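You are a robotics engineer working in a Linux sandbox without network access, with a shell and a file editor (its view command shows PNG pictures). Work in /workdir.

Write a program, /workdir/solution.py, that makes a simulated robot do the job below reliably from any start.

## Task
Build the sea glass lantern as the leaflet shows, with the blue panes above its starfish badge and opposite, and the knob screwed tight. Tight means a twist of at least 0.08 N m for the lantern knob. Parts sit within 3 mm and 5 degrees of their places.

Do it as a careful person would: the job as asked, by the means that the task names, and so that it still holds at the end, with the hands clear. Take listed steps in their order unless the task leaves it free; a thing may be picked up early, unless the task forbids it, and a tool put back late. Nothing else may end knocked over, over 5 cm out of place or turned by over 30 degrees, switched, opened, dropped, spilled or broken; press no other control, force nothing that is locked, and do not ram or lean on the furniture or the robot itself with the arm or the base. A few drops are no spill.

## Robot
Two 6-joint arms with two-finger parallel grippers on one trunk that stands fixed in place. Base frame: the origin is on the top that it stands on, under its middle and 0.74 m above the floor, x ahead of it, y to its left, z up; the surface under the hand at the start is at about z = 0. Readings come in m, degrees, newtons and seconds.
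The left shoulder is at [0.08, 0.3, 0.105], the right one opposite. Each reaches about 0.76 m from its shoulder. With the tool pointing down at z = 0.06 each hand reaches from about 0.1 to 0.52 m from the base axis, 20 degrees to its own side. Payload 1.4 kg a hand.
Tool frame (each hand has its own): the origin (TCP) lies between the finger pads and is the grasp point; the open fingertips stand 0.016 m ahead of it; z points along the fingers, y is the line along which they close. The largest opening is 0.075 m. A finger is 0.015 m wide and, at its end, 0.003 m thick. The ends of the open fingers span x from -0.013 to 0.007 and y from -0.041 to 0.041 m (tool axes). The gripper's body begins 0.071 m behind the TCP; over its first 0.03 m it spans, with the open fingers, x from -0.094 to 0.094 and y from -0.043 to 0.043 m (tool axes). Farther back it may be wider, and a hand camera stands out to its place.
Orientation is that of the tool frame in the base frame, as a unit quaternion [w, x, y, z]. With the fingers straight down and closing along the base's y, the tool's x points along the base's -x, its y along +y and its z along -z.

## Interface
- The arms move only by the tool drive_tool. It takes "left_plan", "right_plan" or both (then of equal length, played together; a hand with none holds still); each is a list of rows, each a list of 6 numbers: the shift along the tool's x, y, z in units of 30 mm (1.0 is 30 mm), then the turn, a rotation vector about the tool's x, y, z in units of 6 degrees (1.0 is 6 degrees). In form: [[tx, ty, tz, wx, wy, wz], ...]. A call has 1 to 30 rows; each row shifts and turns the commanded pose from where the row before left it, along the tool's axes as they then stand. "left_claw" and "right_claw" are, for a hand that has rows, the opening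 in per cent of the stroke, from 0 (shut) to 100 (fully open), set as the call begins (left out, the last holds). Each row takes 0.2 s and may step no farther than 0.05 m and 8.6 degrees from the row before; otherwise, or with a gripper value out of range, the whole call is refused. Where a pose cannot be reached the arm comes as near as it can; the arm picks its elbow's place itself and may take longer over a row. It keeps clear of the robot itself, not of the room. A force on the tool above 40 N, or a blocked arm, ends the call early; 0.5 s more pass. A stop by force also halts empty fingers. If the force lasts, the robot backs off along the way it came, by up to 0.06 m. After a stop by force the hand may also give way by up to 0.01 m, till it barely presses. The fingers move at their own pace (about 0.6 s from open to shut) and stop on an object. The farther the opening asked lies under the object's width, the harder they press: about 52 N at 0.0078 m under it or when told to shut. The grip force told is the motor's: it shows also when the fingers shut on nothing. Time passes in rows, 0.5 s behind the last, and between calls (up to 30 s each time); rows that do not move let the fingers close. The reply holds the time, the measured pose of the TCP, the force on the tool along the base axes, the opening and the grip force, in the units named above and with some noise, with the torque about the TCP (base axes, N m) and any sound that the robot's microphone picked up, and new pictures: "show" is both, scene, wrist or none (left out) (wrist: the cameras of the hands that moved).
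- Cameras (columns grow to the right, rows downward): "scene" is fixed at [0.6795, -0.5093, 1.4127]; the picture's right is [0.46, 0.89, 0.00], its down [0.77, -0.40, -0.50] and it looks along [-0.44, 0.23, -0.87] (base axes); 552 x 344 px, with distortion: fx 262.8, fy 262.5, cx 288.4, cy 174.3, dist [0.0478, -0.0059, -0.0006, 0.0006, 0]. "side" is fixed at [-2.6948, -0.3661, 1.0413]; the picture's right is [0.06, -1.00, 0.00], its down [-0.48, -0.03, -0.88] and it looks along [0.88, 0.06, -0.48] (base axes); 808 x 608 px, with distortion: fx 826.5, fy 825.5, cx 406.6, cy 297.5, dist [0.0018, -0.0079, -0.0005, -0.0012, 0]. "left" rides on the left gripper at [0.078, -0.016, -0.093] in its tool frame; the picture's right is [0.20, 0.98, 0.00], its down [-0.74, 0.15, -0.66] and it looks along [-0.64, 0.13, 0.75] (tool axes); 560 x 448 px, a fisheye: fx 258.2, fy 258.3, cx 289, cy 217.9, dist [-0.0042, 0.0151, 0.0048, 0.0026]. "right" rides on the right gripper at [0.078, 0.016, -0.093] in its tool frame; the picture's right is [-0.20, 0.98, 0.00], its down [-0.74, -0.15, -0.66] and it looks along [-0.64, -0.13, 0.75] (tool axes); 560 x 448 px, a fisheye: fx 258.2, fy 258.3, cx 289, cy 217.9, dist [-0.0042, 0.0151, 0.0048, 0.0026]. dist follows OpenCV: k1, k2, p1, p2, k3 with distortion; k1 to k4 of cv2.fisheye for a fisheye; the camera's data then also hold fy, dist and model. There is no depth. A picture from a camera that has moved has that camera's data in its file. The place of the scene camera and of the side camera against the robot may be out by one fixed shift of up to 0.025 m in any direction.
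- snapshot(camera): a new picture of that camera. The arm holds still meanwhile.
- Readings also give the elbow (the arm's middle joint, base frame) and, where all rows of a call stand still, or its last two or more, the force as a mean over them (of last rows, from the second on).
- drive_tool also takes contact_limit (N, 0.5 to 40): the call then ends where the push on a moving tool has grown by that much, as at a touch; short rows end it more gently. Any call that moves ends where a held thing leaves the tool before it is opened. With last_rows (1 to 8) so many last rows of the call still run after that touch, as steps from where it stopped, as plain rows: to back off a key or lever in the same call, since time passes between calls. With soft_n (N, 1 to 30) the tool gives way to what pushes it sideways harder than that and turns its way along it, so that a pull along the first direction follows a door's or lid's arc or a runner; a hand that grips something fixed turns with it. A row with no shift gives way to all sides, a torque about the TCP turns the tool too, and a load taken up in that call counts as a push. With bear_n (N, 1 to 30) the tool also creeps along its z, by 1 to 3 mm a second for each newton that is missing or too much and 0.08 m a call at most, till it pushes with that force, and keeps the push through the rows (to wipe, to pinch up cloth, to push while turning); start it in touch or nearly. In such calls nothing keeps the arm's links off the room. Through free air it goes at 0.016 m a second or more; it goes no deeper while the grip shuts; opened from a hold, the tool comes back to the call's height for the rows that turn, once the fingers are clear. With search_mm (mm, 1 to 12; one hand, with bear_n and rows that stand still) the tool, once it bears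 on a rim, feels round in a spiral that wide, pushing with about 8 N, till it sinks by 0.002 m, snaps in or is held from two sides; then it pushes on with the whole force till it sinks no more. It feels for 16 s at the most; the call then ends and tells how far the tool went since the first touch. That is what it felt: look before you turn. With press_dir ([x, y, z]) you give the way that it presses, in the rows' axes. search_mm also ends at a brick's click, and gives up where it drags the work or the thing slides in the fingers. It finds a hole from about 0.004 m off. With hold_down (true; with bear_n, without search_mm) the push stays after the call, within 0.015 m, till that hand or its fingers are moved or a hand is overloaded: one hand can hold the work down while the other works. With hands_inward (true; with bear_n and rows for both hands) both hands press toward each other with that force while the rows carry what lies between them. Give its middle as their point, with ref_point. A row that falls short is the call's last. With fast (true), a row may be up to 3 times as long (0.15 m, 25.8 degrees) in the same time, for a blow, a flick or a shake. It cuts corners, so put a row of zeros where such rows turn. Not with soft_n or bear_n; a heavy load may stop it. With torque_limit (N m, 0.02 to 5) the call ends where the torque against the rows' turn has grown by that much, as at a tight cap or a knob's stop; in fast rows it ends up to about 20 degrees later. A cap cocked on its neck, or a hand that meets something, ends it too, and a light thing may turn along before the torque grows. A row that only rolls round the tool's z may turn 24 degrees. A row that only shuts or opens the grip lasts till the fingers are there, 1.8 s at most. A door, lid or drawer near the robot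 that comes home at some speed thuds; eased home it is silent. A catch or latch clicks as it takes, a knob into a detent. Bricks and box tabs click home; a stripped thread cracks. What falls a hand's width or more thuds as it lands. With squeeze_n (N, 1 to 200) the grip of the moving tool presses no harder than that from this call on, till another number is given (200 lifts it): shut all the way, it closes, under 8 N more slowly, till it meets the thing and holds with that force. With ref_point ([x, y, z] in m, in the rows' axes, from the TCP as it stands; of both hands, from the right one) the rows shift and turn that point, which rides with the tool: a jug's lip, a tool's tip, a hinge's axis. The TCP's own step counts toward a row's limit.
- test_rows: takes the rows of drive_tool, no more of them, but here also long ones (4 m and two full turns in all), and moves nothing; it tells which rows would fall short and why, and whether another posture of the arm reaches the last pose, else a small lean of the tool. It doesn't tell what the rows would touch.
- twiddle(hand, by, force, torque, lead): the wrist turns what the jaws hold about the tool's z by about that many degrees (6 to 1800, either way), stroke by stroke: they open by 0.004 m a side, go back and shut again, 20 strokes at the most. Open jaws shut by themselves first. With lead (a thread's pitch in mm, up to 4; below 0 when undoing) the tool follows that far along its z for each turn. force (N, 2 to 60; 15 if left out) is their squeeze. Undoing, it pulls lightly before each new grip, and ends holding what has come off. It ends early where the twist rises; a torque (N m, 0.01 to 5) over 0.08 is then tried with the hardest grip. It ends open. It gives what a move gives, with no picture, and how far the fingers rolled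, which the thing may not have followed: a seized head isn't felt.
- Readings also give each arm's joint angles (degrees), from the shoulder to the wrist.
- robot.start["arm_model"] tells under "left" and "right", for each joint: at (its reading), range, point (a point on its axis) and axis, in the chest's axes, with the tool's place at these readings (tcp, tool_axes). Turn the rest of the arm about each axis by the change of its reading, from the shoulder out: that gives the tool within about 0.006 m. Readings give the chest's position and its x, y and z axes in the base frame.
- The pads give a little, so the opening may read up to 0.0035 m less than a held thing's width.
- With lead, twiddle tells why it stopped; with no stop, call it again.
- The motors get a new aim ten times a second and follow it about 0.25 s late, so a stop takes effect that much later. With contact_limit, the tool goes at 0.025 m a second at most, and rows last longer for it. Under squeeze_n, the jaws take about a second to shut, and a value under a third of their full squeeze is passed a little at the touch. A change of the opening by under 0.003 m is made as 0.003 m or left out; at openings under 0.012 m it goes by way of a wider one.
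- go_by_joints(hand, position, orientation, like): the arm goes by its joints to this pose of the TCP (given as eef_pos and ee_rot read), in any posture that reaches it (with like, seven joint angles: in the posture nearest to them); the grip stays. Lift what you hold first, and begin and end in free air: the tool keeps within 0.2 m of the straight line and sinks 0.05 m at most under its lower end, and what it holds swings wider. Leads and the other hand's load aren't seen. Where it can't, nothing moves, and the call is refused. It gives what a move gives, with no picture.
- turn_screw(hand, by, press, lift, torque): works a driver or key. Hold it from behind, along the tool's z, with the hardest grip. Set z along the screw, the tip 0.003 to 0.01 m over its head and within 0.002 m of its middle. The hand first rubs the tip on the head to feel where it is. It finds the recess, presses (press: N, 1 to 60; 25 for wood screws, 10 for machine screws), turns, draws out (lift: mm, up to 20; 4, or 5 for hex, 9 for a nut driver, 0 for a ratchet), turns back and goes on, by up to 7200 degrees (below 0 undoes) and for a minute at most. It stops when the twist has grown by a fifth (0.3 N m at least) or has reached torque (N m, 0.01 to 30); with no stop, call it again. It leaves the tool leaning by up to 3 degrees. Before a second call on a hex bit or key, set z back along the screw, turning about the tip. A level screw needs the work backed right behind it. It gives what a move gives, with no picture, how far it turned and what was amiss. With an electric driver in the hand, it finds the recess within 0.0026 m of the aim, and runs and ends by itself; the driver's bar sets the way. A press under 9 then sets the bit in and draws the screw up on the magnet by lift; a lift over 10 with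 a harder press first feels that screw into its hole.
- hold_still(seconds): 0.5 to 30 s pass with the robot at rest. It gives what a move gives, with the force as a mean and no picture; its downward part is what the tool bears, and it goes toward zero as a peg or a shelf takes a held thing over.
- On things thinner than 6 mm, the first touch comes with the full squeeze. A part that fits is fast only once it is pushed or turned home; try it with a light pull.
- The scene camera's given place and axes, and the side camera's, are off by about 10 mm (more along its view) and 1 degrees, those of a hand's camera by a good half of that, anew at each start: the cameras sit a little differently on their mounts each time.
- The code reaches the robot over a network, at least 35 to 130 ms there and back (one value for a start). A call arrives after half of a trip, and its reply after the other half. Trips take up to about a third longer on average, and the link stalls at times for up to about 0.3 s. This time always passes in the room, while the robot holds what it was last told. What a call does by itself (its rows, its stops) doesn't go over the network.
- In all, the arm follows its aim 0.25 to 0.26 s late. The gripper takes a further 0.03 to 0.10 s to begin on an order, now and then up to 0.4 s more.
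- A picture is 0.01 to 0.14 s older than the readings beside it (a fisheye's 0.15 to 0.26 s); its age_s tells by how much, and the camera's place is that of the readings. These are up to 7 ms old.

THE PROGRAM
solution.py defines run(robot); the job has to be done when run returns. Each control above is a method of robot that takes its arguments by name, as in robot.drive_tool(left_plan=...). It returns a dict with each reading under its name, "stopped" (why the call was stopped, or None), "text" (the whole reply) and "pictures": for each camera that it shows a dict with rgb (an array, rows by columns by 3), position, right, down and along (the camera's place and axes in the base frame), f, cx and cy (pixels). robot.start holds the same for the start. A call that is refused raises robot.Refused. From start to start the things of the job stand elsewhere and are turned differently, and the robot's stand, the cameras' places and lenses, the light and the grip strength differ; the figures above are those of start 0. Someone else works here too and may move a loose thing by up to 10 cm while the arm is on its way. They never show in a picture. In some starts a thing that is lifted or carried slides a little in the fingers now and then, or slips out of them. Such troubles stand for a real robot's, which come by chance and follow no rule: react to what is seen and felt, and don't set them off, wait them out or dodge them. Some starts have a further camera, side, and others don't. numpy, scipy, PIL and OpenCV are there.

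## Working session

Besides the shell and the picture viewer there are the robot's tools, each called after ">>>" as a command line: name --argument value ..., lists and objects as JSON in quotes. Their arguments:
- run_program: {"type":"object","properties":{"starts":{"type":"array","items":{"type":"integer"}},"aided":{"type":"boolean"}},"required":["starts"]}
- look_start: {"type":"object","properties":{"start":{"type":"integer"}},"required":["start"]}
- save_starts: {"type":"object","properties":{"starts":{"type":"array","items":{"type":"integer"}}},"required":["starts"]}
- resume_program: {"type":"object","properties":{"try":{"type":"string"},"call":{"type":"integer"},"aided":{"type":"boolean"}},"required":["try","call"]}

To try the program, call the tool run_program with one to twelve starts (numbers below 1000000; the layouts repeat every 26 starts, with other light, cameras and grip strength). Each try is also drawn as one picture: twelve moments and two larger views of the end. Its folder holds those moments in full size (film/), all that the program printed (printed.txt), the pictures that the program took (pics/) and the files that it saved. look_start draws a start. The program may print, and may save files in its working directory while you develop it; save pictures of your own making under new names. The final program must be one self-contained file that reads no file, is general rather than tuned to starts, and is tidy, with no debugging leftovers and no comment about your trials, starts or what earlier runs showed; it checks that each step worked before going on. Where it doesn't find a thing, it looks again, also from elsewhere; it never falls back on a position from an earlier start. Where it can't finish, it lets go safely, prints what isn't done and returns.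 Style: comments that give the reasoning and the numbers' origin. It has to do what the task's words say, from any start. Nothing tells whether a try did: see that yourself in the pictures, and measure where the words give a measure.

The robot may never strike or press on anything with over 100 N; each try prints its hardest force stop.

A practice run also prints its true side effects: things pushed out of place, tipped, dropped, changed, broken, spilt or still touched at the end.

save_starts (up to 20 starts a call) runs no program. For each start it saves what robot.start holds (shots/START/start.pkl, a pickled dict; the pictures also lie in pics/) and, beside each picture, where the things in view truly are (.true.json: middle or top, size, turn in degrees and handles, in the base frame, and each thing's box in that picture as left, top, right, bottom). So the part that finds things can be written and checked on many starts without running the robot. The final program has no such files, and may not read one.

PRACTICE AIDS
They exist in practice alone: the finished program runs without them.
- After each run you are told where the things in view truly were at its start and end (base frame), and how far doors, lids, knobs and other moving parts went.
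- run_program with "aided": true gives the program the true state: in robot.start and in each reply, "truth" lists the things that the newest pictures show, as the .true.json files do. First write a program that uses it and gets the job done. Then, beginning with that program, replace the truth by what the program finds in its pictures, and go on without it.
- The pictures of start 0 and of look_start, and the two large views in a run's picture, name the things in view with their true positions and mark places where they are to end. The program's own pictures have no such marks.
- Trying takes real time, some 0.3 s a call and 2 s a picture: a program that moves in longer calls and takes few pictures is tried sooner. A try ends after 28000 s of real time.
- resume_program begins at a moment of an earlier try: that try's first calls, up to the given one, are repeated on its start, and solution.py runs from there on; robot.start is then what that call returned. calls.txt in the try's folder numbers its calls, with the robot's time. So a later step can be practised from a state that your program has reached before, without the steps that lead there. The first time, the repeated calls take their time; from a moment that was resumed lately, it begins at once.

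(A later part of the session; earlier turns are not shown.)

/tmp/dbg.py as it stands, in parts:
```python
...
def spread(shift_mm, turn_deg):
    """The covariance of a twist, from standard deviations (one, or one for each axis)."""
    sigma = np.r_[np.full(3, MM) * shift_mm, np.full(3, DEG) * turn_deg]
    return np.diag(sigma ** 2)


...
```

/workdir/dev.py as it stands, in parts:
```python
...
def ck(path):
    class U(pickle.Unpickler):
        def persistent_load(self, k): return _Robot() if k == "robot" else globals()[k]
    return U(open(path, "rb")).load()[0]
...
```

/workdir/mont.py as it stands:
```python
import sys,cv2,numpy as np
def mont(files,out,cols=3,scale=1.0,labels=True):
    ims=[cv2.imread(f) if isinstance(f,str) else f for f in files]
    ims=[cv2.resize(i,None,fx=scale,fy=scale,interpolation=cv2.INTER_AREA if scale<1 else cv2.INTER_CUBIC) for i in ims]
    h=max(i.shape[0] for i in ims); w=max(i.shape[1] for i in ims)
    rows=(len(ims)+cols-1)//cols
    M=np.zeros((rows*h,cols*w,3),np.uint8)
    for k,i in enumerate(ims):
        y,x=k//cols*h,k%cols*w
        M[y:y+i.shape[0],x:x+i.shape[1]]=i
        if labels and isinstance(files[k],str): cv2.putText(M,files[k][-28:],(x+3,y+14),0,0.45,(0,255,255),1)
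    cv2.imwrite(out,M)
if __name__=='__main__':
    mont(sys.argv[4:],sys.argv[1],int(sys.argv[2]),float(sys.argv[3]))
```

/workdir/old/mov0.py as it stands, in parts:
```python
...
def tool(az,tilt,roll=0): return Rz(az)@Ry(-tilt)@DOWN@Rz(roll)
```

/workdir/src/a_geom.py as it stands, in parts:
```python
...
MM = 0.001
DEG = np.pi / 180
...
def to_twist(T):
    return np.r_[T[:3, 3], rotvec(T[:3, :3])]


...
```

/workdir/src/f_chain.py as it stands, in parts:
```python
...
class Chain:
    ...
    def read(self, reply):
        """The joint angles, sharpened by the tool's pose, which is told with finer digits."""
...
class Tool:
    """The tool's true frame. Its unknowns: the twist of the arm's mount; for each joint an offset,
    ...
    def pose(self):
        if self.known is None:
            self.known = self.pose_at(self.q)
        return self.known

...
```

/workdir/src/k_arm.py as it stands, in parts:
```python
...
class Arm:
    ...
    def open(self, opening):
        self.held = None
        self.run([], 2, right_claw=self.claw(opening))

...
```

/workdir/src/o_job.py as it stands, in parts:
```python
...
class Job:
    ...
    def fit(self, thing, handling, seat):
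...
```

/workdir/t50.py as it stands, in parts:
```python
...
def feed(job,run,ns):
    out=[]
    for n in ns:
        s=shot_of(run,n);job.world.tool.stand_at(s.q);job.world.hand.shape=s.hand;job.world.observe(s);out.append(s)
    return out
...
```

```bash
cd /workdir && L=runs/036_start1050/log.txt; sed -n '633,712p' $L | cut -c1-180; cat zoom.py
```

```text
TRIAL [-1.25  0.  ]
  #244 t504 rows 10  F [ 3. -0.  1.] w 17.3/54 dq [ 0.2  0.3 -0.1  0.4  0.6  0.5] 
   L78  base 0.88(2.4) leafl 0.78 roof 0.96(1.4) frame 0.97(2.9) board 0.77 pane 1.00 pane 1.00 board 0.95 post 1.00 post 0.90(1.4) post 0.97 post 0.89 holde 0.87 candl 0.82
ST hover [-0.7  4.7 21.8] [ 1.8 -0.6  1.1] sd [0.8 0.2 0.3]
  #245 t506 rows 6  F [ 3. -0.  1.] w 17.3/54 dq [ 0.1  0.3 -0.2 -0.1  0.   0.1] 
ST nudge 19 [-0.6  0.4 20.2] [ 1.7 -0.4  0.5] sd [0.8 0.4 0.4]
  #246 t508 rows 4  F [ 3. -0.  1.] w 17.3/54 dq [ 0.   0.2 -0.2 -0.1  0.1  0. ] 
ST nudge 19 [-0.6 -0.4 19.9] [ 1.6 -0.4  0.4] sd [0.8 0.4 0.4]
  #247 t509 rows 4  F [-3.  1. -2.] w 17.3/54 dq [-0.1  0.4 -0.3 -0.2  0.   0.1] 
ST nudge 19 [-0.9 -0.4 17.6] [ 1.3 -0.1  0.4] sd [0.8 0.4 0.5]
  #248 t510 rows 5  F [-3.  1. -2.] w 17.3/54 dq [-0.1  0.1 -0.1 -0.1  0.   0.1] 
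ST nudge 15 [-1.6  0.1 16.6] [1.2 0.1 0.6] sd [0.8 0.4 0.5]
  #249 t512 rows 6  F [-2.  0. -1.] w 17.3/54 dq [ 0.1 -0.1  0.1 -0.5 -0.   0.1] 
ST nudge 11 [-1.8  1.1 12. ] [0.7 0.7 0.7] sd [0.9 0.5 0.6]
  #250 t514 rows 7  F [-9. -9. 18.] w 17.3/54 dq [-0.2 -0.8 -0.7  1.5 -1.4  0.1] 
   L79  base 0.84 leafl 0.75 roof 0.95(1.7) frame 1.00(2.3) board 0.70 pane 0.99 pane 1.00 board 0.94 post 1.00 post 0.89 post 0.97 post 0.93 holde 0.87 candl 0.80
ST down -1 [-0.   1.7  8.1] [ 0.7  0.7 -0.1] sd [0.7 0.2 0.2]
  #251 t516 rows 2 right_c=56.0 F [-3. -3.  5.] w 42.4/0 dq [-0.  -0.2 -0.   0.4 -0.5 -0. ] 
  #252 t518 rows 8  F [ 0.  1. -2.] w 42.4/0 dq [ 0.2  0.3  0.1 -0.6  0.4  0.8] 
   L80  base 0.89 leafl 0.75 roof 0.96 frame 0.97(2.5) board 0.70 pane 1.00 pane 0.99 pane 1.00 board 0.88 post 0.99 post 0.99(1.5) post 0.97 post 0.92 holde 0.78 candl 0.86 knob 0
ST left [0.  1.2 0.6] [ 0.2 -0.2  0.2] sd [0.8 0.3 0.3]
CHECKPOINT 5 call 252
===== post
choose post cost 5.4 tilt 36 height 73 x -4 goal 1 [ 0.   -0.    1.    0.32 -0.17  0.01]
  #253 t520 rows 0 sync=1 F [ 1.  1. -2.] w 42.4/0 dq [ 0.2  0.2  0.1 -0.5  0.4  0.6] 
  #254 t524 rows 18 right_c=56.0 F [-6.  1. -3.] w 42.4/0 dq [-0.3 -0.4 -0.3  0.  -0.5 -0.9] 
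   L81  board 0.88 post 0.93(2.4)
  #255 t526 rows 8  F [-2.  1.  1.] w 42.4/0 dq [-0.  -0.2 -0.3  0.8  0.3  0.5] 
   L82  board 0.94(1.2) post 0.96(1.7)
  #256 t528 rows 6  F [-5.  2. -0.] w 42.4/0 dq [-0.  -0.5  0.3  0.5  0.   0.5] 
grip miss [ 0.62  0.22 -1.3 ]
  #257 t530 rows 6 right_c=0 squeeze=200 F [-7.  2. -0.] w 17.3/54 dq [-0.  -0.4  0.   0.6  0.1  0.4] 
  #258 t532 rows 7  F [-8.  1. -2.] w 17.3/54 dq [ 0.1 -0.9  1.4 -1.2  0.2  0.4] 
   L83  board 0.82 post 0.88(4.0)
in hand [ 3.01 -0.22 -1.63 -0.16 -5.15  0.12] opening 0.0173
  #259 t533 rows 0 sync=1 F [-8.  1. -3.] w 17.3/54 dq [ 0.1 -0.5  0.6 -0.8  0.2  0.4] 
  #260 t538 rows 19  F [-0. -0.  1.] w 17.3/54 dq [-0.  -0.6  0.   0.9  0.5  0.5] 
   L84  base 0.88 leafl 0.95 roof 0.96 frame 0.96(2.3) board 0.72 pane 0.99 pane 0.99 pane 0.98 board 0.88 post 0.87 post 0.94(1.0) post 0.93 post 0.94 holde 0.80 candl 0.97
ST arrive [ 3.1 -1.5 38.9] [ 4.5 -2.2 -0.4] sd [0.4 0.2 0.3]
TRIAL [0. 0.]
  #261 t540 rows 7  F [-3. -1. -2.] w 17.3/54 dq [-0.1 -0.3  0.1 -0.1  0.4  0.2] 
   L85  base 0.87 leafl 0.97 roof 0.95 frame 0.97 board 0.60 pane 0.89 pane 0.95 pane 0.95 board 0.90 post 0.86 post 0.94 post 0.88 post 0.92 holde 0.82 candl 0.95
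ST hover [ 0.4 -0.7 24.3] [ 1.3 -0.6  0.1] sd [0.4 0.2 0.3]
  #262 t542 rows 6  F [-3. -1. -2.] w 17.3/54 dq [ 0.  -0.1  0.1  0.   0.  -0.1] 
ST nudge 19 [-0.6 -0.1 18. ] [ 0.  -0.1  0.4] sd [0.5 0.3 0.4]
  #263 t543 rows 4  F [-0.  0. -2.] w 17.3/54 dq [-0.   0.4 -0.   0.1 -0.  -0. ] 
ST nudge 19 [ 0.5  0.4 19.3] [ 0.3 -0.2  0.2] sd [0.5 0.3 0.4]
  #264 t544 rows 4  F [3. 1. 1.] w 17.3/55 dq [ 0.1  0.3 -0.2  0.1  0.   0. ] 
ST nudge 19 [-0.3  0.8 20.2] [ 0.4 -0.3  0.4] sd [0.5 0.3 0.5]
  #265 t546 rows 4  F [1. 0. 0.] w 17.3/54 dq [ 0.1 -0.  -0.1  0.1  0.  -0. ] 
ST nudge 19 [ 0.1 -0.5 19.2] [ 0.3 -0.2  0.3] sd [0.5 0.4 0.5]
  #266 t548 rows 5  F [-3. -1. -2.] w 17.3/54 dq [ 0.  -0.3 -0.   0.1  0.   0. ] 
ST nudge 15 [-0.   0.5 17.1] [-0.2 -0.   0.3] sd [0.6 0.4 0.5]
  #267 t549 rows 6  F [0. 1. 2.] w 17.3/54 dq [-0.1 -0.3  0.1 -0.7 -0.1 -0. ] 
ST nudge 11 [ 1.5  3.1 11.4] [-0.8  0.3  0.2] sd [0.6 0.5 0.6]
  #268 t552 rows 8  F [-5. -3. 20.] w 17.3/54 dq [-0.1 -0.5 -0.8  0.7 -0.4  0.1] 
   L86  base 0.63 leafl 0.71(1.1) roof 0.41(2.5) frame 0.33 board 0.72 pane 0.93(1.2) pane 0.77 pane 0.57 board 0.50 post 0.84(6.9) post 0.72 post 0.77 post 0.96 holde 0.64 candl 0
ST down -1 [ 0.4 -0.2  8.7] [-4.4 -0.   0.3] sd [0.8 0.3 0.4]
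  #269 t554 rows 2 right_c=56.0 F [-1. -0. -0.] w 42.2/0 dq [-0.1 -1.1 -1.   0.9 -0.5  0. ] 
  #270 t557 rows 11  F [-0.  1. -2.] w 42.2/0 dq [-0.3 -0.3  0.6 -0.6  0.1  0.1] 
   L87  base 0.87 leafl 0.86 roof 0.96 frame 0.96(1.1) board 0.78 pane 1.00 pane 0.93 pane 0.92 pane 0.90 board 0.96 post 0.77 post 0.89 post 0.89 post 0.89 holde 0.74 candl 0.96 k
ST left [ 0.  -0.  -0.8] [ 0.  -0.3  0.2] sd [1.1 0.4 0.5]
CHECKPOINT 6 call 270
choose blue pane cost 9.9 tilt 55 height 65 x -5 goal 1 [ 0.   -0.    1.    0.42 -0.14  0.03]
===== blue pane
choose blue pane cost 9.9 tilt 55 height 65 x -5 goal 1 [ 0.   -0.    1.    0.42 -0.14  0.03]
  #271 t559 rows 0 sync=1 F [-3. -0. -2.] w 42.2/0 dq [-0.1 -0.3  0.4 -0.6  0.2  0.2] 
  #272 t564 rows 23 right_c=29.3 F [-3. -2. -2.] w 22.2/0 dq [ 0.   0.  -0.1 -0.2  0.7  0.9] 
   L88  frame 0.42(1.8) board 0.54 pane 0.78(1.2) pane 0.74(2.6) pane 0.61(2.5) pane 0.73(1.9)
TROUBLE the blue pane is not where it was
  #273 t565 rows 2 right_c=29.6 F [-4. -2. -1.] w 22.2/0 dq [ 0.   0.1 -0.1 -0.2  0.7  0.8] 
  #274 t567 rows 7  F [-4. -2. -2.] w 22.2/0 dq [ 0.1  0.   0.4 -0.6  0.3  0.6] 
  #275 t568 rows 0 sync=1 F [-5. -2. -2.] w 22.2/0 dq [-0.1  0.   0.1 -0.1  0.3  0.3] 
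  #276 t572 rows 18  F [-1. -1.  0.] w 22.2/0 dq [-0.2 -0.5  1.  -1.  -0.3 -0.5] 
   L89  base 0.92 leafl 0.68 roof 0.83 frame 0.98(2.2) board 0.70 pane 0.99 pane 0.99 pane 0.92 pane 0.88 board 0.90 post 0.47(1.8) post 0.91 post 0.83 post 0.93 holde 0.92 candl 0
  #277 t573 rows 0 sync=1 F [-4. -2. -3.] w 22.2/0 dq [-0.  -0.3  0.3 -0.5 -0.3 -0.4] 
  #278 t577 rows 14  F [3. 1. 2.] w 22.2/0 dq [-0.2  0.   0.1 -0.2 -0.5 -0.7] 
   L90  base 0.83 leafl 0.96 roof 0.91(1.7) frame 1.00(1.1) board 0.75 post 0.42 post 0.91 post 0.93 post 0.90 holde 0.77 candl 0.89 knob 0.82
  #279 t578 rows 0 sync=1 F [3. 1. 1.] w 22.2/0 dq [-0.2  0.   0.1 -0.2 -0.5 -0.7] 
  #280 t581 rows 12  F [0. 1. 2.] w 22.2/0 dq [-0.4  0.5 -1.   1.  -0.6  0.2] 
import cv2,sys,pickle,numpy as np
from dev import *
run=sys.argv[1];name=sys.argv[2];tiles=[]
for n in map(int,sys.argv[3:]):
    d=pickle.load(open(f'runs/{run}/L{n:03d}.pkl','rb'));pic=Picture(d['data']);back=inv(d['camera'])
    T=[T for m,T in d['things'] if m==name][0]
    m=apply(back@T,(0,0,0.015));c=pic.project(m)*2;h=int(2*258*0.04/np.linalg.norm(m))
    im=cv2.imread(f'runs/{run}/L{n:03d}.jpg')
    t=cv2.resize(cv2.getRectSubPix(im,(2*h,2*h),(float(c[0]),float(c[1]))),(300,300),interpolation=cv2.INTER_CUBIC)
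    cv2.putText(t,'L%d tilt %.0f'%(n,angle_between(T[:3,2],EZ)),(2,14),0,.5,(0,0,255),1);tiles.append(t)
while len(tiles)%5: tiles.append(tiles[0]*0)
cv2.imwrite('/tmp/k.jpg',np.vstack([np.hstack(tiles[i:i+5]) for i in range(0,len(tiles),5)]))
```

```bash
cd /workdir && python - <<'E'
import cv2
from mont import mont
P='runs/036_start1050/'
ims=[]
for n in (85,86,87,89,90,109):
    im=cv2.imread(P+'L%03d.jpg'%n)[0:600,230:890]
    cv2.putText(im,str(n),(5,20),0,0.7,(0,255,255),2); ims.append(im)
mont(ims,'/tmp/m.jpg',3,1)
E
for r in runs/03[236]_* runs/029_*; do awk -v r=$r '/^=====/{p=$2} /^  #/{f=$0} /^ST down -1/&&p=="post"{d=$0; ff=f} /^ST left/&&p=="post"{sub(/.*F /,"",ff); print r, d, "|", substr(ff,1,16), "|", $0}' $r/log.txt; done | sed 's/sd \[[^]]*\]//g; s/ST down -1//; s/ST left//; s/runs.//' > /tmp/posts.txt; wc -l /tmp/posts.txt; python - <<'E'
import re,numpy as np
rows=[]
for l in open('/tmp/posts.txt'):
    v=[list(map(float,g.split())) for g in re.findall(r'\[([^\]]*)\]',l)]
    if len(v)==5: rows.append((v[0][2],l.strip()))
z=np.array([r[0] for r in rows]); print(np.histogram(z,[-5,0,1,2,3,4,5,6,7,8,9,12]))
for zz,l in sorted(rows)[-22:]: print(l)
E
```

```text
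152 /tmp/posts.txt
(array([31, 95,  6, 10,  5,  1,  1,  0,  1,  2,  0]), array([-5,  0,  1,  2,  3,  4,  5,  6,  7,  8,  9, 12]))
036_start1050  [-0.3 -0.1  1.7] [-0.2  0.6 -0.2]  | [-1. -1.  6.] w  |  [-0.6 -2.  -0.2] [-1.1  0.1 -0.2]
032_start227  [ 0.5 -0.5  1.9] [ 0.   0.3 -0. ]  | [0. 1. 2.] w 17. |  [ 0.2  0.3 -0. ] [-0.1  0.3  0.2]
029_start162  [0.6 1.2 2.1] [-0.  -0.1 -0.2]  | [-2. -2.  9.] w  |  [0.3 0.4 0.3] [-0.   0.  -0.2]
036_start1059  [0.9 1.  2.1] [ 0.3 -0.2 -0.2]  | [ 0. -0.  2.] w  |  [-0.  -0.7 -0.4] [-0.2  0.1  0.1]
032_start212  [0.1 2.  2.4] [ 0.5 -0.   0.2]  | [-9. -4. 10.] w  |  [0.2 1.1 0.4] [ 0.4 -0.  -0.1]
032_start227  [0.3 2.6 2.5] [ 0.5 -0.4 -0. ]  | [-2. -1.  6.] w  |  [-0.2 -1.8 -0.2] [-0.5 -0.   0.3]
033_start244  [-0.1 -1.7  2.5] [-2.3  0.1  0.1]  | [ 0. -1.  5.] w  |  [-0.4 -2.3 -0.1] [-1.   0.2  0. ]
032_start233  [0.7 4.  2.6] [ 0.8  0.4 -0.2]  | [0. 0. 2.] w 17. |  [-0.3 -2.1  0.1] [-0.8  0.1 -0. ]
029_start161  [0.9 1.8 2.7] [-0.1 -0.  -0.2]  | [-2. -1.  5.] w  |  [ 0.1 -0.3  0.2] [-0.  -0.1  0. ]
032_start218  [-0.3  1.2  2.7] [ 0.6 -0.1  0.5]  | [0. 0. 2.] w 17. |  [0.  0.1 0.2] [-0.  -0.   0.1]
029_start169  [0.9 2.5 2.8] [ 0.6 -0.3  0.1]  | [-1. -1.  5.] w  |  [0.2 0.1 0.4] [0.  0.  0.1]
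032_start219  [0.6 2.6 2.8] [ 0.6 -0.3  0.1]  | [-1. -1.  5.] w  |  [0.2 0.5 0.3] [-0.   0.   0.1]
029_start156  [0.5 4.  3.4] [ 0.7 -0.1  0.2]  | [ 0. -1.  6.] w  |  [-0.1 -2.2 -0. ] [-1.1  0.1 -0. ]
032_start230  [0.9 2.5 3.8] [ 0.9  0.1 -0.1]  | [-3. -3.  7.] w  |  [0.3 0.7 0.1] [ 0.2 -0.1 -0. ]
036_start1059  [0.1 2.8 3.8] [ 0.5  0.  -0. ]  | [-2. -1.  6.] w  |  [0.  0.9 0.2] [ 0.2  0.1 -0.1]
033_start216  [0.7 2.8 3.9] [ 0.7 -0.4  0.3]  | [-3. -2.  7.] w  |  [-0.  -0.2  0.6] [0.  0.  0.1]
033_start222  [1.  2.2 3.9] [ 0.1 -0.   0.1]  | [-1. -0.  3.] w  |  [-0.1 -0.3  0.1] [-0.   0.1  0. ]
029_start166  [0.4 2.2 4.9] [ 0.2 -0.3  0.2]  | [1. 0. 2.] w 17. |  [-0.  -0.4 -0.1] [-0.1 -0.  -0. ]
036_start1050  [-0.   0.7  5.5] [ 0.8  0.9 -0.6]  | [-5. -5. 12.] w  |  [-0.7 -2.   0. ] [-0.9  0.1 -0.1]
029_start165  [ 0.4 -0.1  7.4] [-2.5  0.3 -0.7]  | [-3. -2. 12.] w  |  [0.4 1.3 0.8] [ 0.1 -0.1 -0.1]
036_start1050  [-0.   1.7  8.1] [ 0.7  0.7 -0.1]  | [-9. -9. 18.] w  |  [0.  1.2 0.6] [ 0.2 -0.2  0.2]
036_start1050  [ 0.4 -0.2  8.7] [-4.4 -0.   0.3]  | [-5. -3. 20.] w  |  [ 0.  -0.  -0.8] [ 0.  -0.3  0.2]
```

View /tmp/m.jpg

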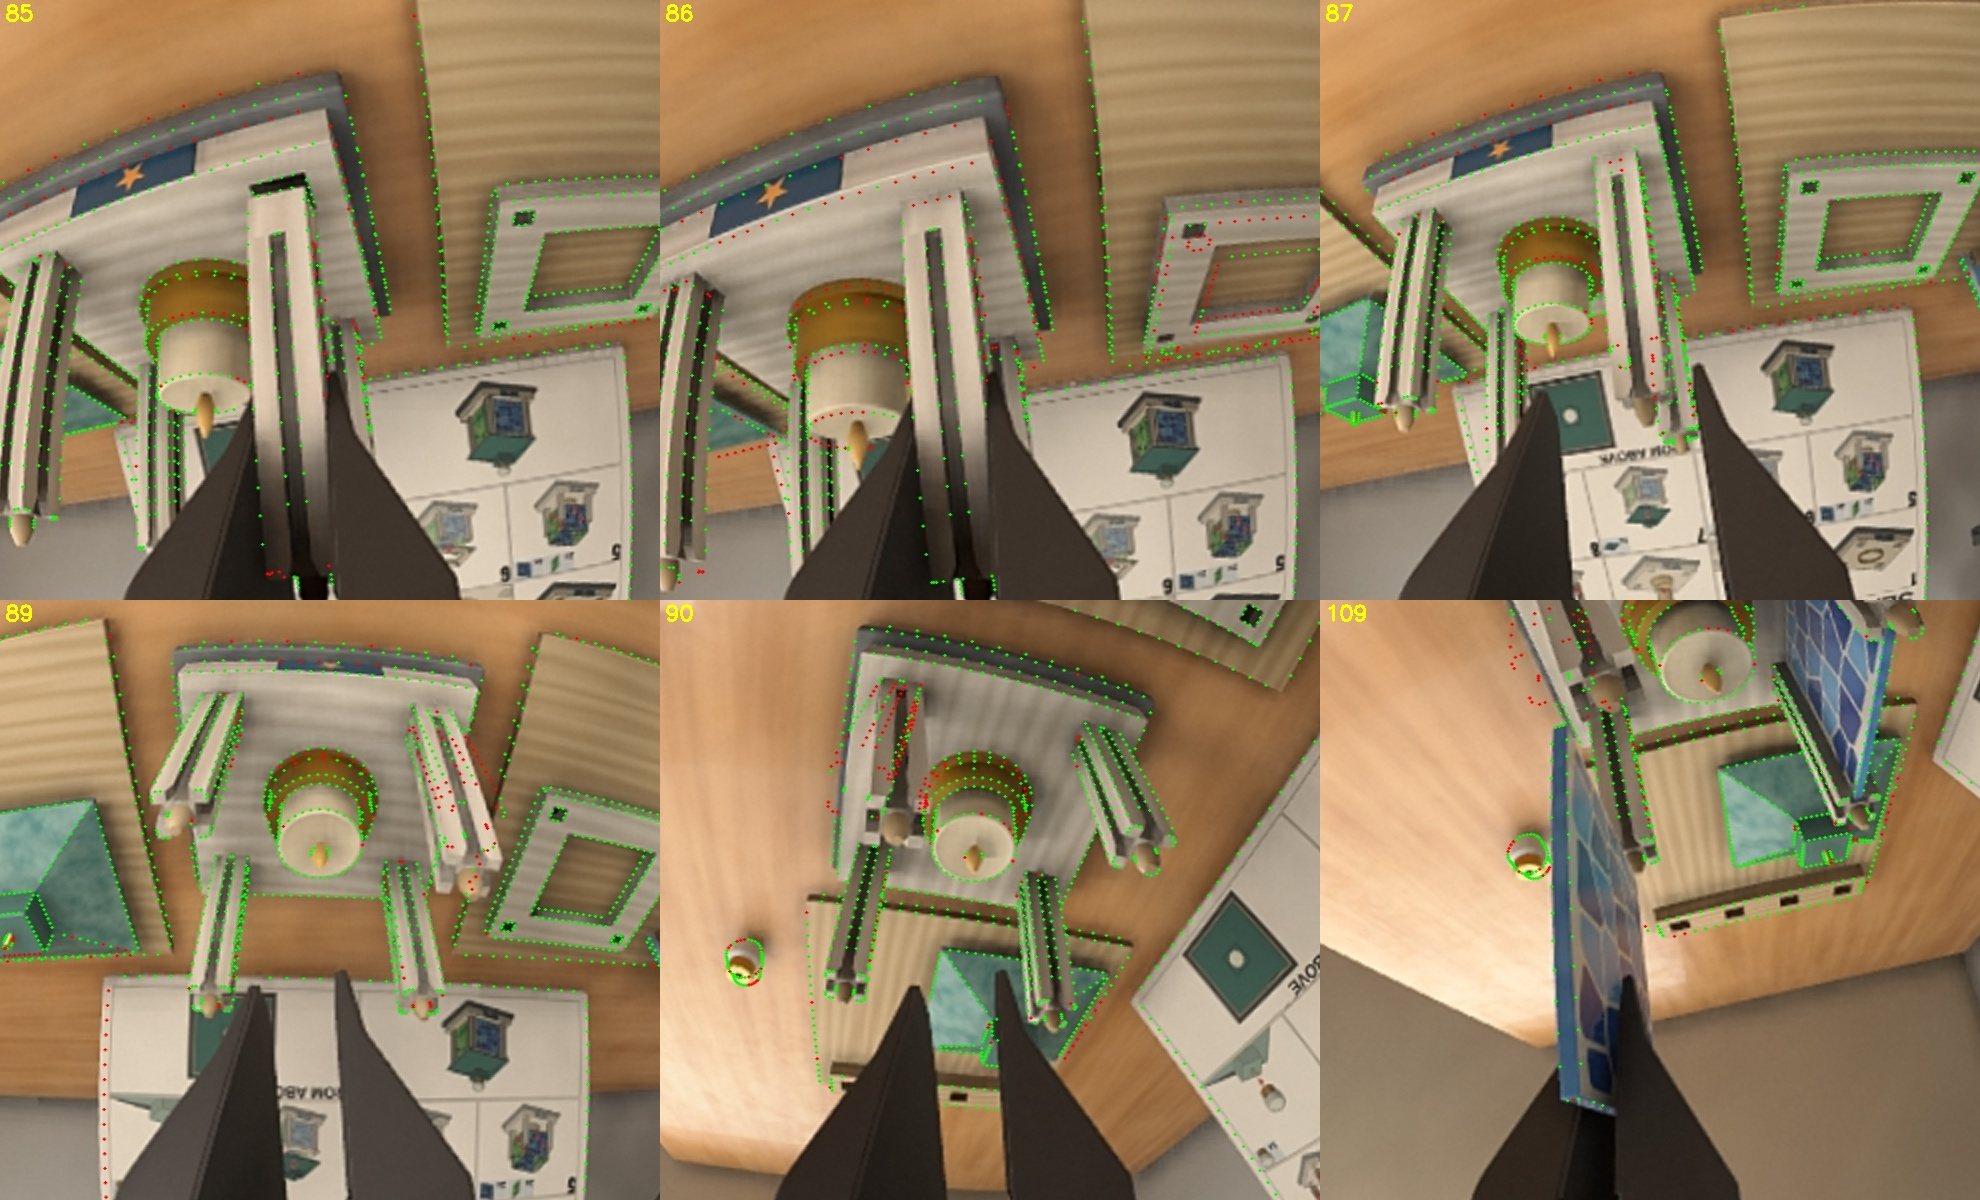

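```bash
cd /workdir; sed -n 40,80p dev.py; cat t50.py | head -50; python - <<'E'
import cv2
from mont import mont
P='runs/036_start1050/'
ims=[]
for n in (7,8,12,20,88,105):
    im=cv2.imread(P+'L%03d.jpg'%n)[0:640,100:1060]
    im=cv2.resize(im,None,fx=0.7,fy=0.7,interpolation=cv2.INTER_AREA)
    cv2.putText(im,str(n),(5,20),0,0.7,(0,255,255),2); ims.append(im)
mont(ims,'/tmp/m.jpg',3,1)
E
```

```text
def debug_look(*a): pass
def debug_trail(*a): pass
def debug_save(*a): pass
def debug_trail(*a): pass
def debug_save(*a): pass
class _Robot:
    class Refused(Exception): pass
def ck(path):
    class U(pickle.Unpickler):
        def persistent_load(self, k): return _Robot() if k == "robot" else globals()[k]
    return U(open(path, "rb")).load()[0]
def debug_miss(*a): pass
def debug_wide(*a): pass
"""tint of true and false seat guesses"""
from dev import *
def shot_of(run,n):
    d=pickle.load(open(f'runs/{run}/L{n:03d}.pkl','rb'))
    return Shot(Picture(d['data']),d['q'],hand_shape(round(d['opening']/MM,1)))
def feed(job,run,ns):
    out=[]
    for n in ns:
        s=shot_of(run,n);job.world.tool.stand_at(s.q);job.world.hand.shape=s.hand;job.world.observe(s);out.append(s)
    return out
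def looks(run,a,b):
    """numbers of the looks between two log lines"""
    L=open(f'runs/{run}/log.txt').read().split('\n')[a:b]
    return [int(l.split()[0][1:]) for l in L if l.startswith('   L')]
if __name__=='__main__':
    job=ck('runs/030_start7/ck_drop30.pkl');parts,h,seat=job.todo[0];t=job.kit.holder
    S=feed(job,'030_start7',range(12,18))
    for sh in (S[2:4],S[4:6]):
        f=job.world.seek(t.shape,sh,[t],np.array([0.35,-0.1,0.02]),[seat.pose()]);print('->',f and f[0][:3,3])
    job=ck('runs/030_start12/ck_drop%d.pkl'%321);parts,h,seat=job.todo[0]
    t=[p for p in job.kit.panes if p not in job.world.things][0]
    ns=looks('030_start12',926,983);print(ns)
    S=feed(job,'030_start12',ns)
    f=job.world.seek(t.shape,S[-2:],[t],seat.pose()[:3,3],[seat.pose()]);print('->',f and f[0][:3,3])
```

View /tmp/m.jpg

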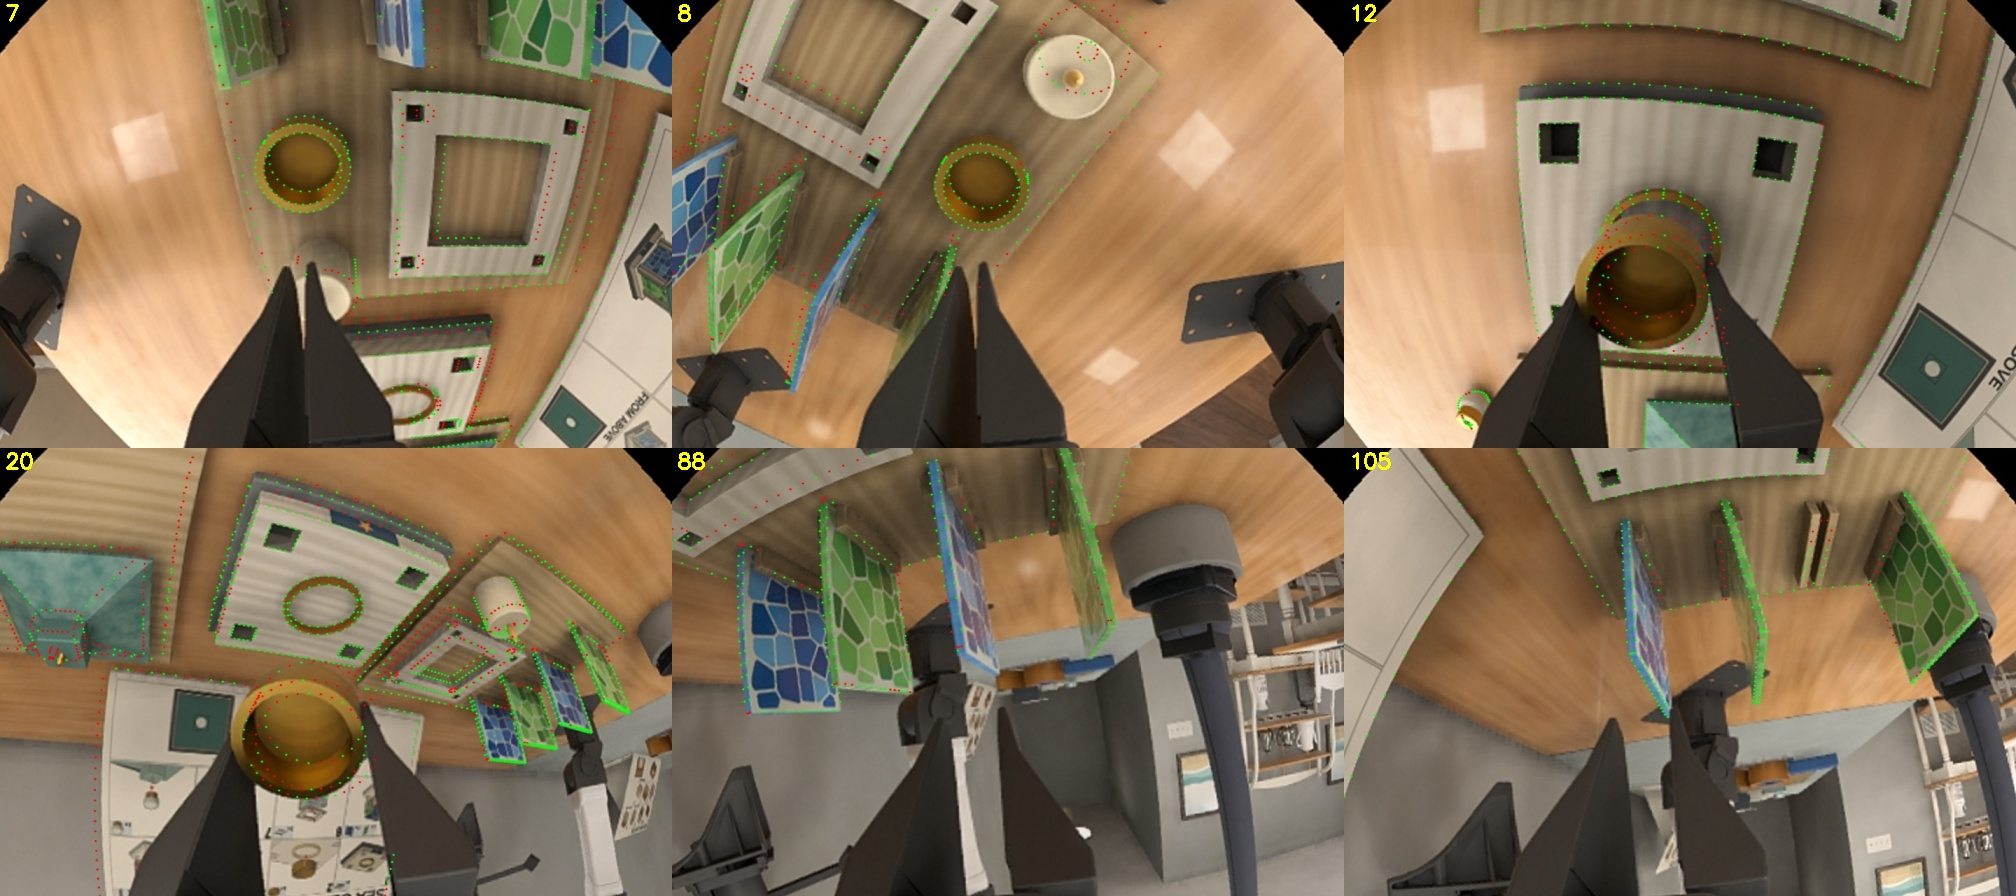

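```bash
cd /workdir && cat > t60.py <<'E'
import re,glob,numpy as np
for r in sorted(glob.glob('runs/029_*')+glob.glob('runs/03[236]_*')):
    bad=[];n=0;ms=[]
    for l in open(r+'/log.txt'):
        if l.startswith('   L'):
            v=[(a,float(b)) for a,b in re.findall(r'([a-z]+) (\d\.\d\d)',l) if a not in('board','leafl')]
            if len(v)>=3:
                m=np.mean([b for a,b in v]);ms.append(m)
                if m<0.72: bad.append('%s:%.2f'%(l.split()[0][1:],m))
    T=open(r+'/log.txt').read()
    print(r[5:],len(ms),'%.2f'%np.median(ms),'notwhere',T.count('not where it was'),'trials',T.count('TRIAL'),' '.join(bad[:12]),'+%d'%(len(bad)-12) if len(bad)>12 else '')
E
python t60.py
```

```text
029_start156 121 0.92 notwhere 1 trials 17 127:0.72 
029_start157 145 0.86 notwhere 3 trials 5  
029_start159 149 0.91 notwhere 0 trials 17 98:0.71 
029_start161 122 0.92 notwhere 0 trials 16  
029_start162 173 0.89 notwhere 0 trials 33 72:0.58 125:0.61 
029_start163 127 0.95 notwhere 0 trials 13  
029_start164 127 0.91 notwhere 0 trials 19  
029_start165 143 0.91 notwhere 0 trials 28  
029_start166 132 0.91 notwhere 0 trials 17 119:0.69 120:0.64 
029_start168 191 0.92 notwhere 1 trials 28  
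029_start169 134 0.93 notwhere 0 trials 13  
029_start176 127 0.92 notwhere 0 trials 15  
032_start208 129 0.91 notwhere 0 trials 14  
032_start209 133 0.90 notwhere 0 trials 16 87:0.68 
032_start211 153 0.92 notwhere 0 trials 16  
032_start212 122 0.92 notwhere 0 trials 20 52:0.65 
032_start218 177 0.87 notwhere 1 trials 19 91:0.70 95:0.67 96:0.62 98:0.71 146:0.68 149:0.67 154:0.69 
032_start219 133 0.92 notwhere 1 trials 13 100:0.68 103:0.70 
032_start224 137 0.94 notwhere 1 trials 15  
032_start226 126 0.91 notwhere 0 trials 13  
032_start227 148 0.86 notwhere 0 trials 16 114:0.61 117:0.64 171:0.71 172:0.71 
032_start228 160 0.92 notwhere 1 trials 20 47:0.71 97:0.68 
032_start230 126 0.94 notwhere 0 trials 13  
032_start233 145 0.93 notwhere 0 trials 18  
033_start210 127 0.91 notwhere 0 trials 14  
033_start213 121 0.92 notwhere 0 trials 13  
033_start214 129 0.92 notwhere 0 trials 14  
033_start215 126 0.93 notwhere 1 trials 14  
033_start216 138 0.90 notwhere 0 trials 14  
033_start217 143 0.93 notwhere 0 trials 15 94:0.66 
033_start220 127 0.90 notwhere 0 trials 16  
033_start221 132 0.94 notwhere 0 trials 16  
033_start222 110 0.92 notwhere 0 trials 15  
033_start223 134 0.94 notwhere 0 trials 17  
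033_start225 129 0.90 notwhere 0 trials 14  
033_start244 126 0.92 notwhere 0 trials 15  
036_start1050 157 0.85 notwhere 2 trials 32 7:0.65 8:0.57 20:0.68 29:0.64 37:0.71 38:0.66 41:0.71 51:0.69 86:0.67 88:0.66 97:0.69 111:0.68 +11
036_start1059 167 0.86 notwhere 1 trials 20 123:0.64 124:0.64 
```

```bash
cd /workdir && cat > t61.py <<'E'
"""replay with loose play: what does the arm do?"""
from t50 import *
def debug_misses(*a): pass
import dev
run=sys.argv[1];a,b=int(sys.argv[2]),int(sys.argv[3]);k=float(sys.argv[4])
job=ck(f'runs/{run}/ck_1.pkl');w=job.world
w.things=[t for t in w.things if t.name not in('post','candle','knob')]
Tool.PLAY=Tool.PLAY*k
P=w.belief.cov;s=w.tool.slot
if k>1: P[s,s]+=block_diag(spread(1,0.3),np.diag(np.r_[[0.5]*6,[0.2]*6,0,.05,.05,.2,.2,0,Tool.PLAY]**2))
out=[]
for n in range(a,b):
    q0=w.tool.q.copy()
    sh=feed(job,run,[n])[0]
    F=[t.fit for t in w.things if t.fit.seen>8 and t.shape.rough<3]
    m=np.mean([f.match for f in F]) if F else 0
    out.append((n,sh.q,w.camera.pose(),m,len(F),w.tool.faults.copy()))
    print(n,len(F),'%.2f'%m,sh.q.round(0),'play',w.tool.faults[-6:].round(2))
print(w.tool.faults.reshape(4,6)[:3].round(2),to_twist(w.tool.mount)/np.repeat([MM,DEG],3))
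pickle.dump(out,open(f'/tmp/re_{run}_{k}.pkl','wb'))
E
grep -n "debug_misses" dev.py; (time python t61.py 036_start1050 28 86 5) 2>&1 | cut -c1-130
```

```text
Traceback (most recent call last):
  File "/workdir/t61.py", line 14, in <module>
    sh=feed(job,run,[n])[0]
       ~~~~^^^^^^^^^^^^^
  File "/workdir/t50.py", line 9, in feed
    s=shot_of(run,n);job.world.tool.stand_at(s.q);job.world.hand.shape=s.hand;job.world.observe(s);out.append(s)
                                                                              ~~~~~~~~~~~~~~~~~^^^
  File "/workdir/src/i_world.py", line 141, in observe
    self.track(thing, shot, budged)
    ~~~~~~~~~~^^^^^^^^^^^^^^^^^^^^^
  File "/workdir/src/i_world.py", line 112, in track
    fit, leeway = Fit(shot.picture, whole or thing.shape, T, cov, others), 0
                  ~~~^^^^^^^^^^^^^^^^^^^^^^^^^^^^^^^^^^^^^^^^^^^^^^^^^^^^
  File "/workdir/src/g_fit.py", line 98, in __init__
    debug_misses(self, np.where(found > 0.02, aim - A @ u, np.nan))
    ^^^^^^^^^^^^
NameError: name 'debug_misses' is not defined. Did you mean: 'debug_miss'?

real	0m0.891s
user	0m0.787s
sys	0m0.180s
```

```bash
cd /workdir && echo 'def debug_misses(fit, misses): fit.misses = misses' >> dev.py; sed -i '/^def debug_misses/d' t61.py; (time python t61.py 036_start1050 28 86 5) 2>&1 | cut -c1-130
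```

```text
28 4 0.95 [ 30.  -1. 104.  76.  91.  90.] play [ 0.06  0.39 -0.47 -0.15 -0.07  0.06]
29 5 0.98 [ 57.  -0. 102.  76.  91. -82.] play [-0.93 -0.36  0.17  0.41  0.39 -0.43]
30 8 0.93 [ 44.  10. 103.  66.  91.   6.] play [ 0.45 -0.84  0.94  0.01 -0.07  0.14]
31 8 0.93 [ 43.  12. 106.  61.  91.   5.] play [ 0.46 -0.99  1.09  0.01  0.1   0.29]
32 8 0.94 [ 43.  13. 107.  59.  90.   5.] play [ 0.33 -0.9   1.2  -0.21  0.14  0.28]
33 3 0.76 [14. 21. 85. 69. 88. 52.] play [ 0.38 -0.12 -0.   -0.26 -0.03  0.18]
34 3 0.83 [14. 23. 86. 69. 89. 54.] play [ 0.42 -0.08  0.02 -0.27 -0.09  0.03]
35 3 0.81 [14. 23. 89. 65. 89. 55.] play [ 0.19 -0.24 -0.05 -0.03 -0.05  0.  ]
36 3 0.81 [13. 23. 80. 75. 88. 54.] play [ 0.43  0.15 -0.19 -0.33 -0.18  0.15]
37 1 0.76 [ 13.  43.  66.  16. 144.  32.] play [ 0.88  0.15  0.92 -0.51  1.35  0.92]
38 0 0.00 [  8.  51.  54.  15. 139.  26.] play [ 0.55  0.16  0.52 -0.39  0.76  0.63]
39 4 0.86 [ 24.  14.  72.  81. 102.  44.] play [ 0.38  0.3  -0.56 -0.04 -0.14  0.3 ]
40 8 0.90 [ 17.  14.  73.  80.  81. -40.] play [-0.57 -0.14 -0.06  0.24 -0.1  -0.34]
41 3 0.78 [-13.  26.  48.  78.  76. -28.] play [-0.33 -0.26  0.01 -0.03 -0.   -0.35]
42 1 0.97 [ 20.  12.  81.  58. 129.  52.] play [ 0.79  0.23  0.29 -0.22  0.04  0.52]
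43 0 0.00 [  3.  42.  44.  49. 108.  17.] play [-0.02 -0.03 -0.05 -0.05 -0.15  0.4 ]
44 1 0.89 [-10.  46.  37.  54.  71. -22.] play [-0.77 -0.23  0.28  0.07 -0.97 -0.78]
45 1 0.81 [ 13.  43.  63.  24. 141.  36.] play [ 0.93  0.36  0.46 -0.22  1.45  0.86]
46 0 0.00 [  9.  51.  53.  23. 139.  32.] play [ 0.72  0.14  0.24 -0.21  0.84  0.72]
47 0 0.00 [  7.  63.  26.  42. 136.  34.] play [ 0.46  0.08  0.05 -0.12  0.11  0.37]
48 4 0.82 [  7.  -3. 125.   0.  58. -20.] play [-0.79 -0.92  1.46  0.01 -0.47 -0.75]
49 4 0.84 [  7.   1. 123.   2.  58. -20.] play [-0.99 -0.9   1.54 -0.12 -0.58 -0.82]
50 4 0.81 [  8.   4. 121.   4.  60. -20.] play [-1.09 -1.09  1.39 -0.05 -0.71 -0.69]
51 4 0.67 [  9.   3. 118.  10.  62. -22.] play [-0.89 -0.69  1.46 -0.16 -0.41 -0.65]
52 4 0.80 [  8.   2. 117.  11.  60. -22.] play [-0.6  -0.76  1.43 -0.24 -0.44 -0.69]
53 4 0.82 [  8.   2. 117.  12.  61. -22.] play [-0.8  -0.79  1.36 -0.26 -0.31 -0.7 ]
54 4 0.81 [  8.   4. 119.   8.  60. -22.] play [-0.95 -1.03  1.27 -0.08 -0.45 -0.65]
55 4 0.69 [  9.   4. 116.  13.  62. -22.] play [-0.85 -0.7   1.39 -0.17 -0.33 -0.6 ]
56 4 0.72 [  8.   2. 116.  12.  61. -23.] play [-0.48 -0.46  1.06 -0.21 -0.48 -0.68]
57 4 0.74 [  8.   4. 120.   7.  60. -21.] play [-0.69 -0.45  0.64  0.22 -0.55 -0.8 ]
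58 5 0.83 [  2.  -5. 121.  17.  56. -25.] play [-0.59 -0.3   0.75  0.07 -0.39 -0.7 ]
59 0 0.00 [  5.  39.  60.  35. 132.  35.] play [ 0.2  -0.02 -0.01 -0.14 -0.64  0.08]
60 0 0.00 [  3.  44.  56.  34. 131.  33.] play [ 0.44 -0.07  0.06 -0.08 -0.71  0.18]
61 0 0.00 [  1.  49.  44.  39. 129.  31.] play [ 0.46 -0.01 -0.01 -0.12 -0.59  0.29]
62 5 0.82 [ 24. -13. 123.  14.  74. -11.] play [-0.32 -0.41  0.55  0.08  0.15 -0.2 ]
63 5 0.76 [ 24. -10. 122.  14.  74. -11.] play [-0.47 -0.61  0.77  0.07  0.11 -0.37]
64 5 0.79 [ 25.  -8. 124.   9.  74. -10.] play [-0.4  -0.7   0.67  0.09 -0.01 -0.25]
65 5 0.76 [ 24. -13. 129.   5.  72. -10.] play [-0.24 -0.49  0.79  0.05 -0.12 -0.46]
66 5 0.80 [ 23. -13. 128.   6.  72. -10.] play [-0.24 -0.45  0.7   0.1   0.05 -0.25]
67 5 0.81 [ 23. -10. 131.   2.  72.  -9.] play [-0.42 -0.59  0.68  0.16 -0.1  -0.24]
68 6 0.86 [ 19. -21. 131.  13.  69. -12.] play [-0.15 -0.33  0.54  0.01  0.07 -0.29]
69 0 0.00 [ -2.  35.  67.  39. 122.  35.] play [ 0.48 -0.07 -0.11 -0.02 -0.7   0.02]
70 0 0.00 [ -4.  40.  66.  35. 121.  33.] play [ 0.46 -0.06 -0.12  0.05 -0.63  0.12]
71 0 0.00 [ -6.  43.  58.  38. 119.  32.] play [ 0.46 -0.   -0.13 -0.02 -0.73  0.1 ]
72 6 0.85 [ -0. -11. 123.  30.  63. -35.] play [-0.97 -0.05  0.36  0.17 -0.37 -0.68]
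73 6 0.85 [  0.  -8. 122.  31.  63. -35.] play [-0.95 -0.09  0.33  0.13 -0.35 -0.85]
74 6 0.85 [  0.  -5. 124.  27.  62. -34.] play [-1.03 -0.73  0.19  0.37 -0.38 -0.81]
75 6 0.85 [ -0.  -9. 125.  26.  60. -34.] play [-0.67 -0.09  0.44  0.18 -0.38 -0.87]
76 6 0.85 [ -1.  -9. 124.  26.  60. -34.] play [-0.64 -0.03  0.39  0.16 -0.45 -0.84]
77 6 0.85 [ -1.  -7. 127.  23.  59. -33.] play [-0.91 -0.33  0.22  0.41 -0.52 -0.82]
78 6 0.84 [ -2. -11. 128.  21.  57. -33.] play [-0.79  0.57 -0.09  0.39 -0.73 -1.31]
79 6 0.83 [ -2.  -9. 130.  19.  58. -32.] play [-0.92  0.52 -0.53  0.66 -0.88 -1.47]
80 7 0.88 [-10. -16. 126.  35.  54. -40.] play [-0.75  0.83 -0.33  0.54 -0.54 -1.48]
81 0 0.00 [-10.  34.  60.  53. 113.  31.] play [ 0.27  0.05 -0.18 -0.14 -0.56  0.13]
82 0 0.00 [-11.  39.  61.  47. 112.  29.] play [ 0.48  0.02 -0.19 -0.02 -0.52  0.12]
83 0 0.00 [-12.  42.  55.  50. 111.  29.] play [ 0.48  0.03 -0.15 -0.04 -0.36  0.15]
84 7 0.80 [ 22. -17. 122.  41.  80. -17.] play [-0.72  0.38 -0.38  0.26 -0.48 -1.05]
85 7 0.76 [ 22. -13. 121.  42.  79. -17.] play [-0.74  0.36 -0.39  0.36 -0.37 -1.23]
[[-0.14  0.32 -1.54  2.41 -2.07 -1.28]
 [-0.04  0.    0.11  0.39 -0.2   0.44]
 [ 0.    0.09  0.26  0.73  0.37  0.  ]] [ 0.281  0.596 -2.019  0.059 -1.327 -0.02 ]

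real	0m6.068s
user	0m7.995s
sys	0m0.247s
```

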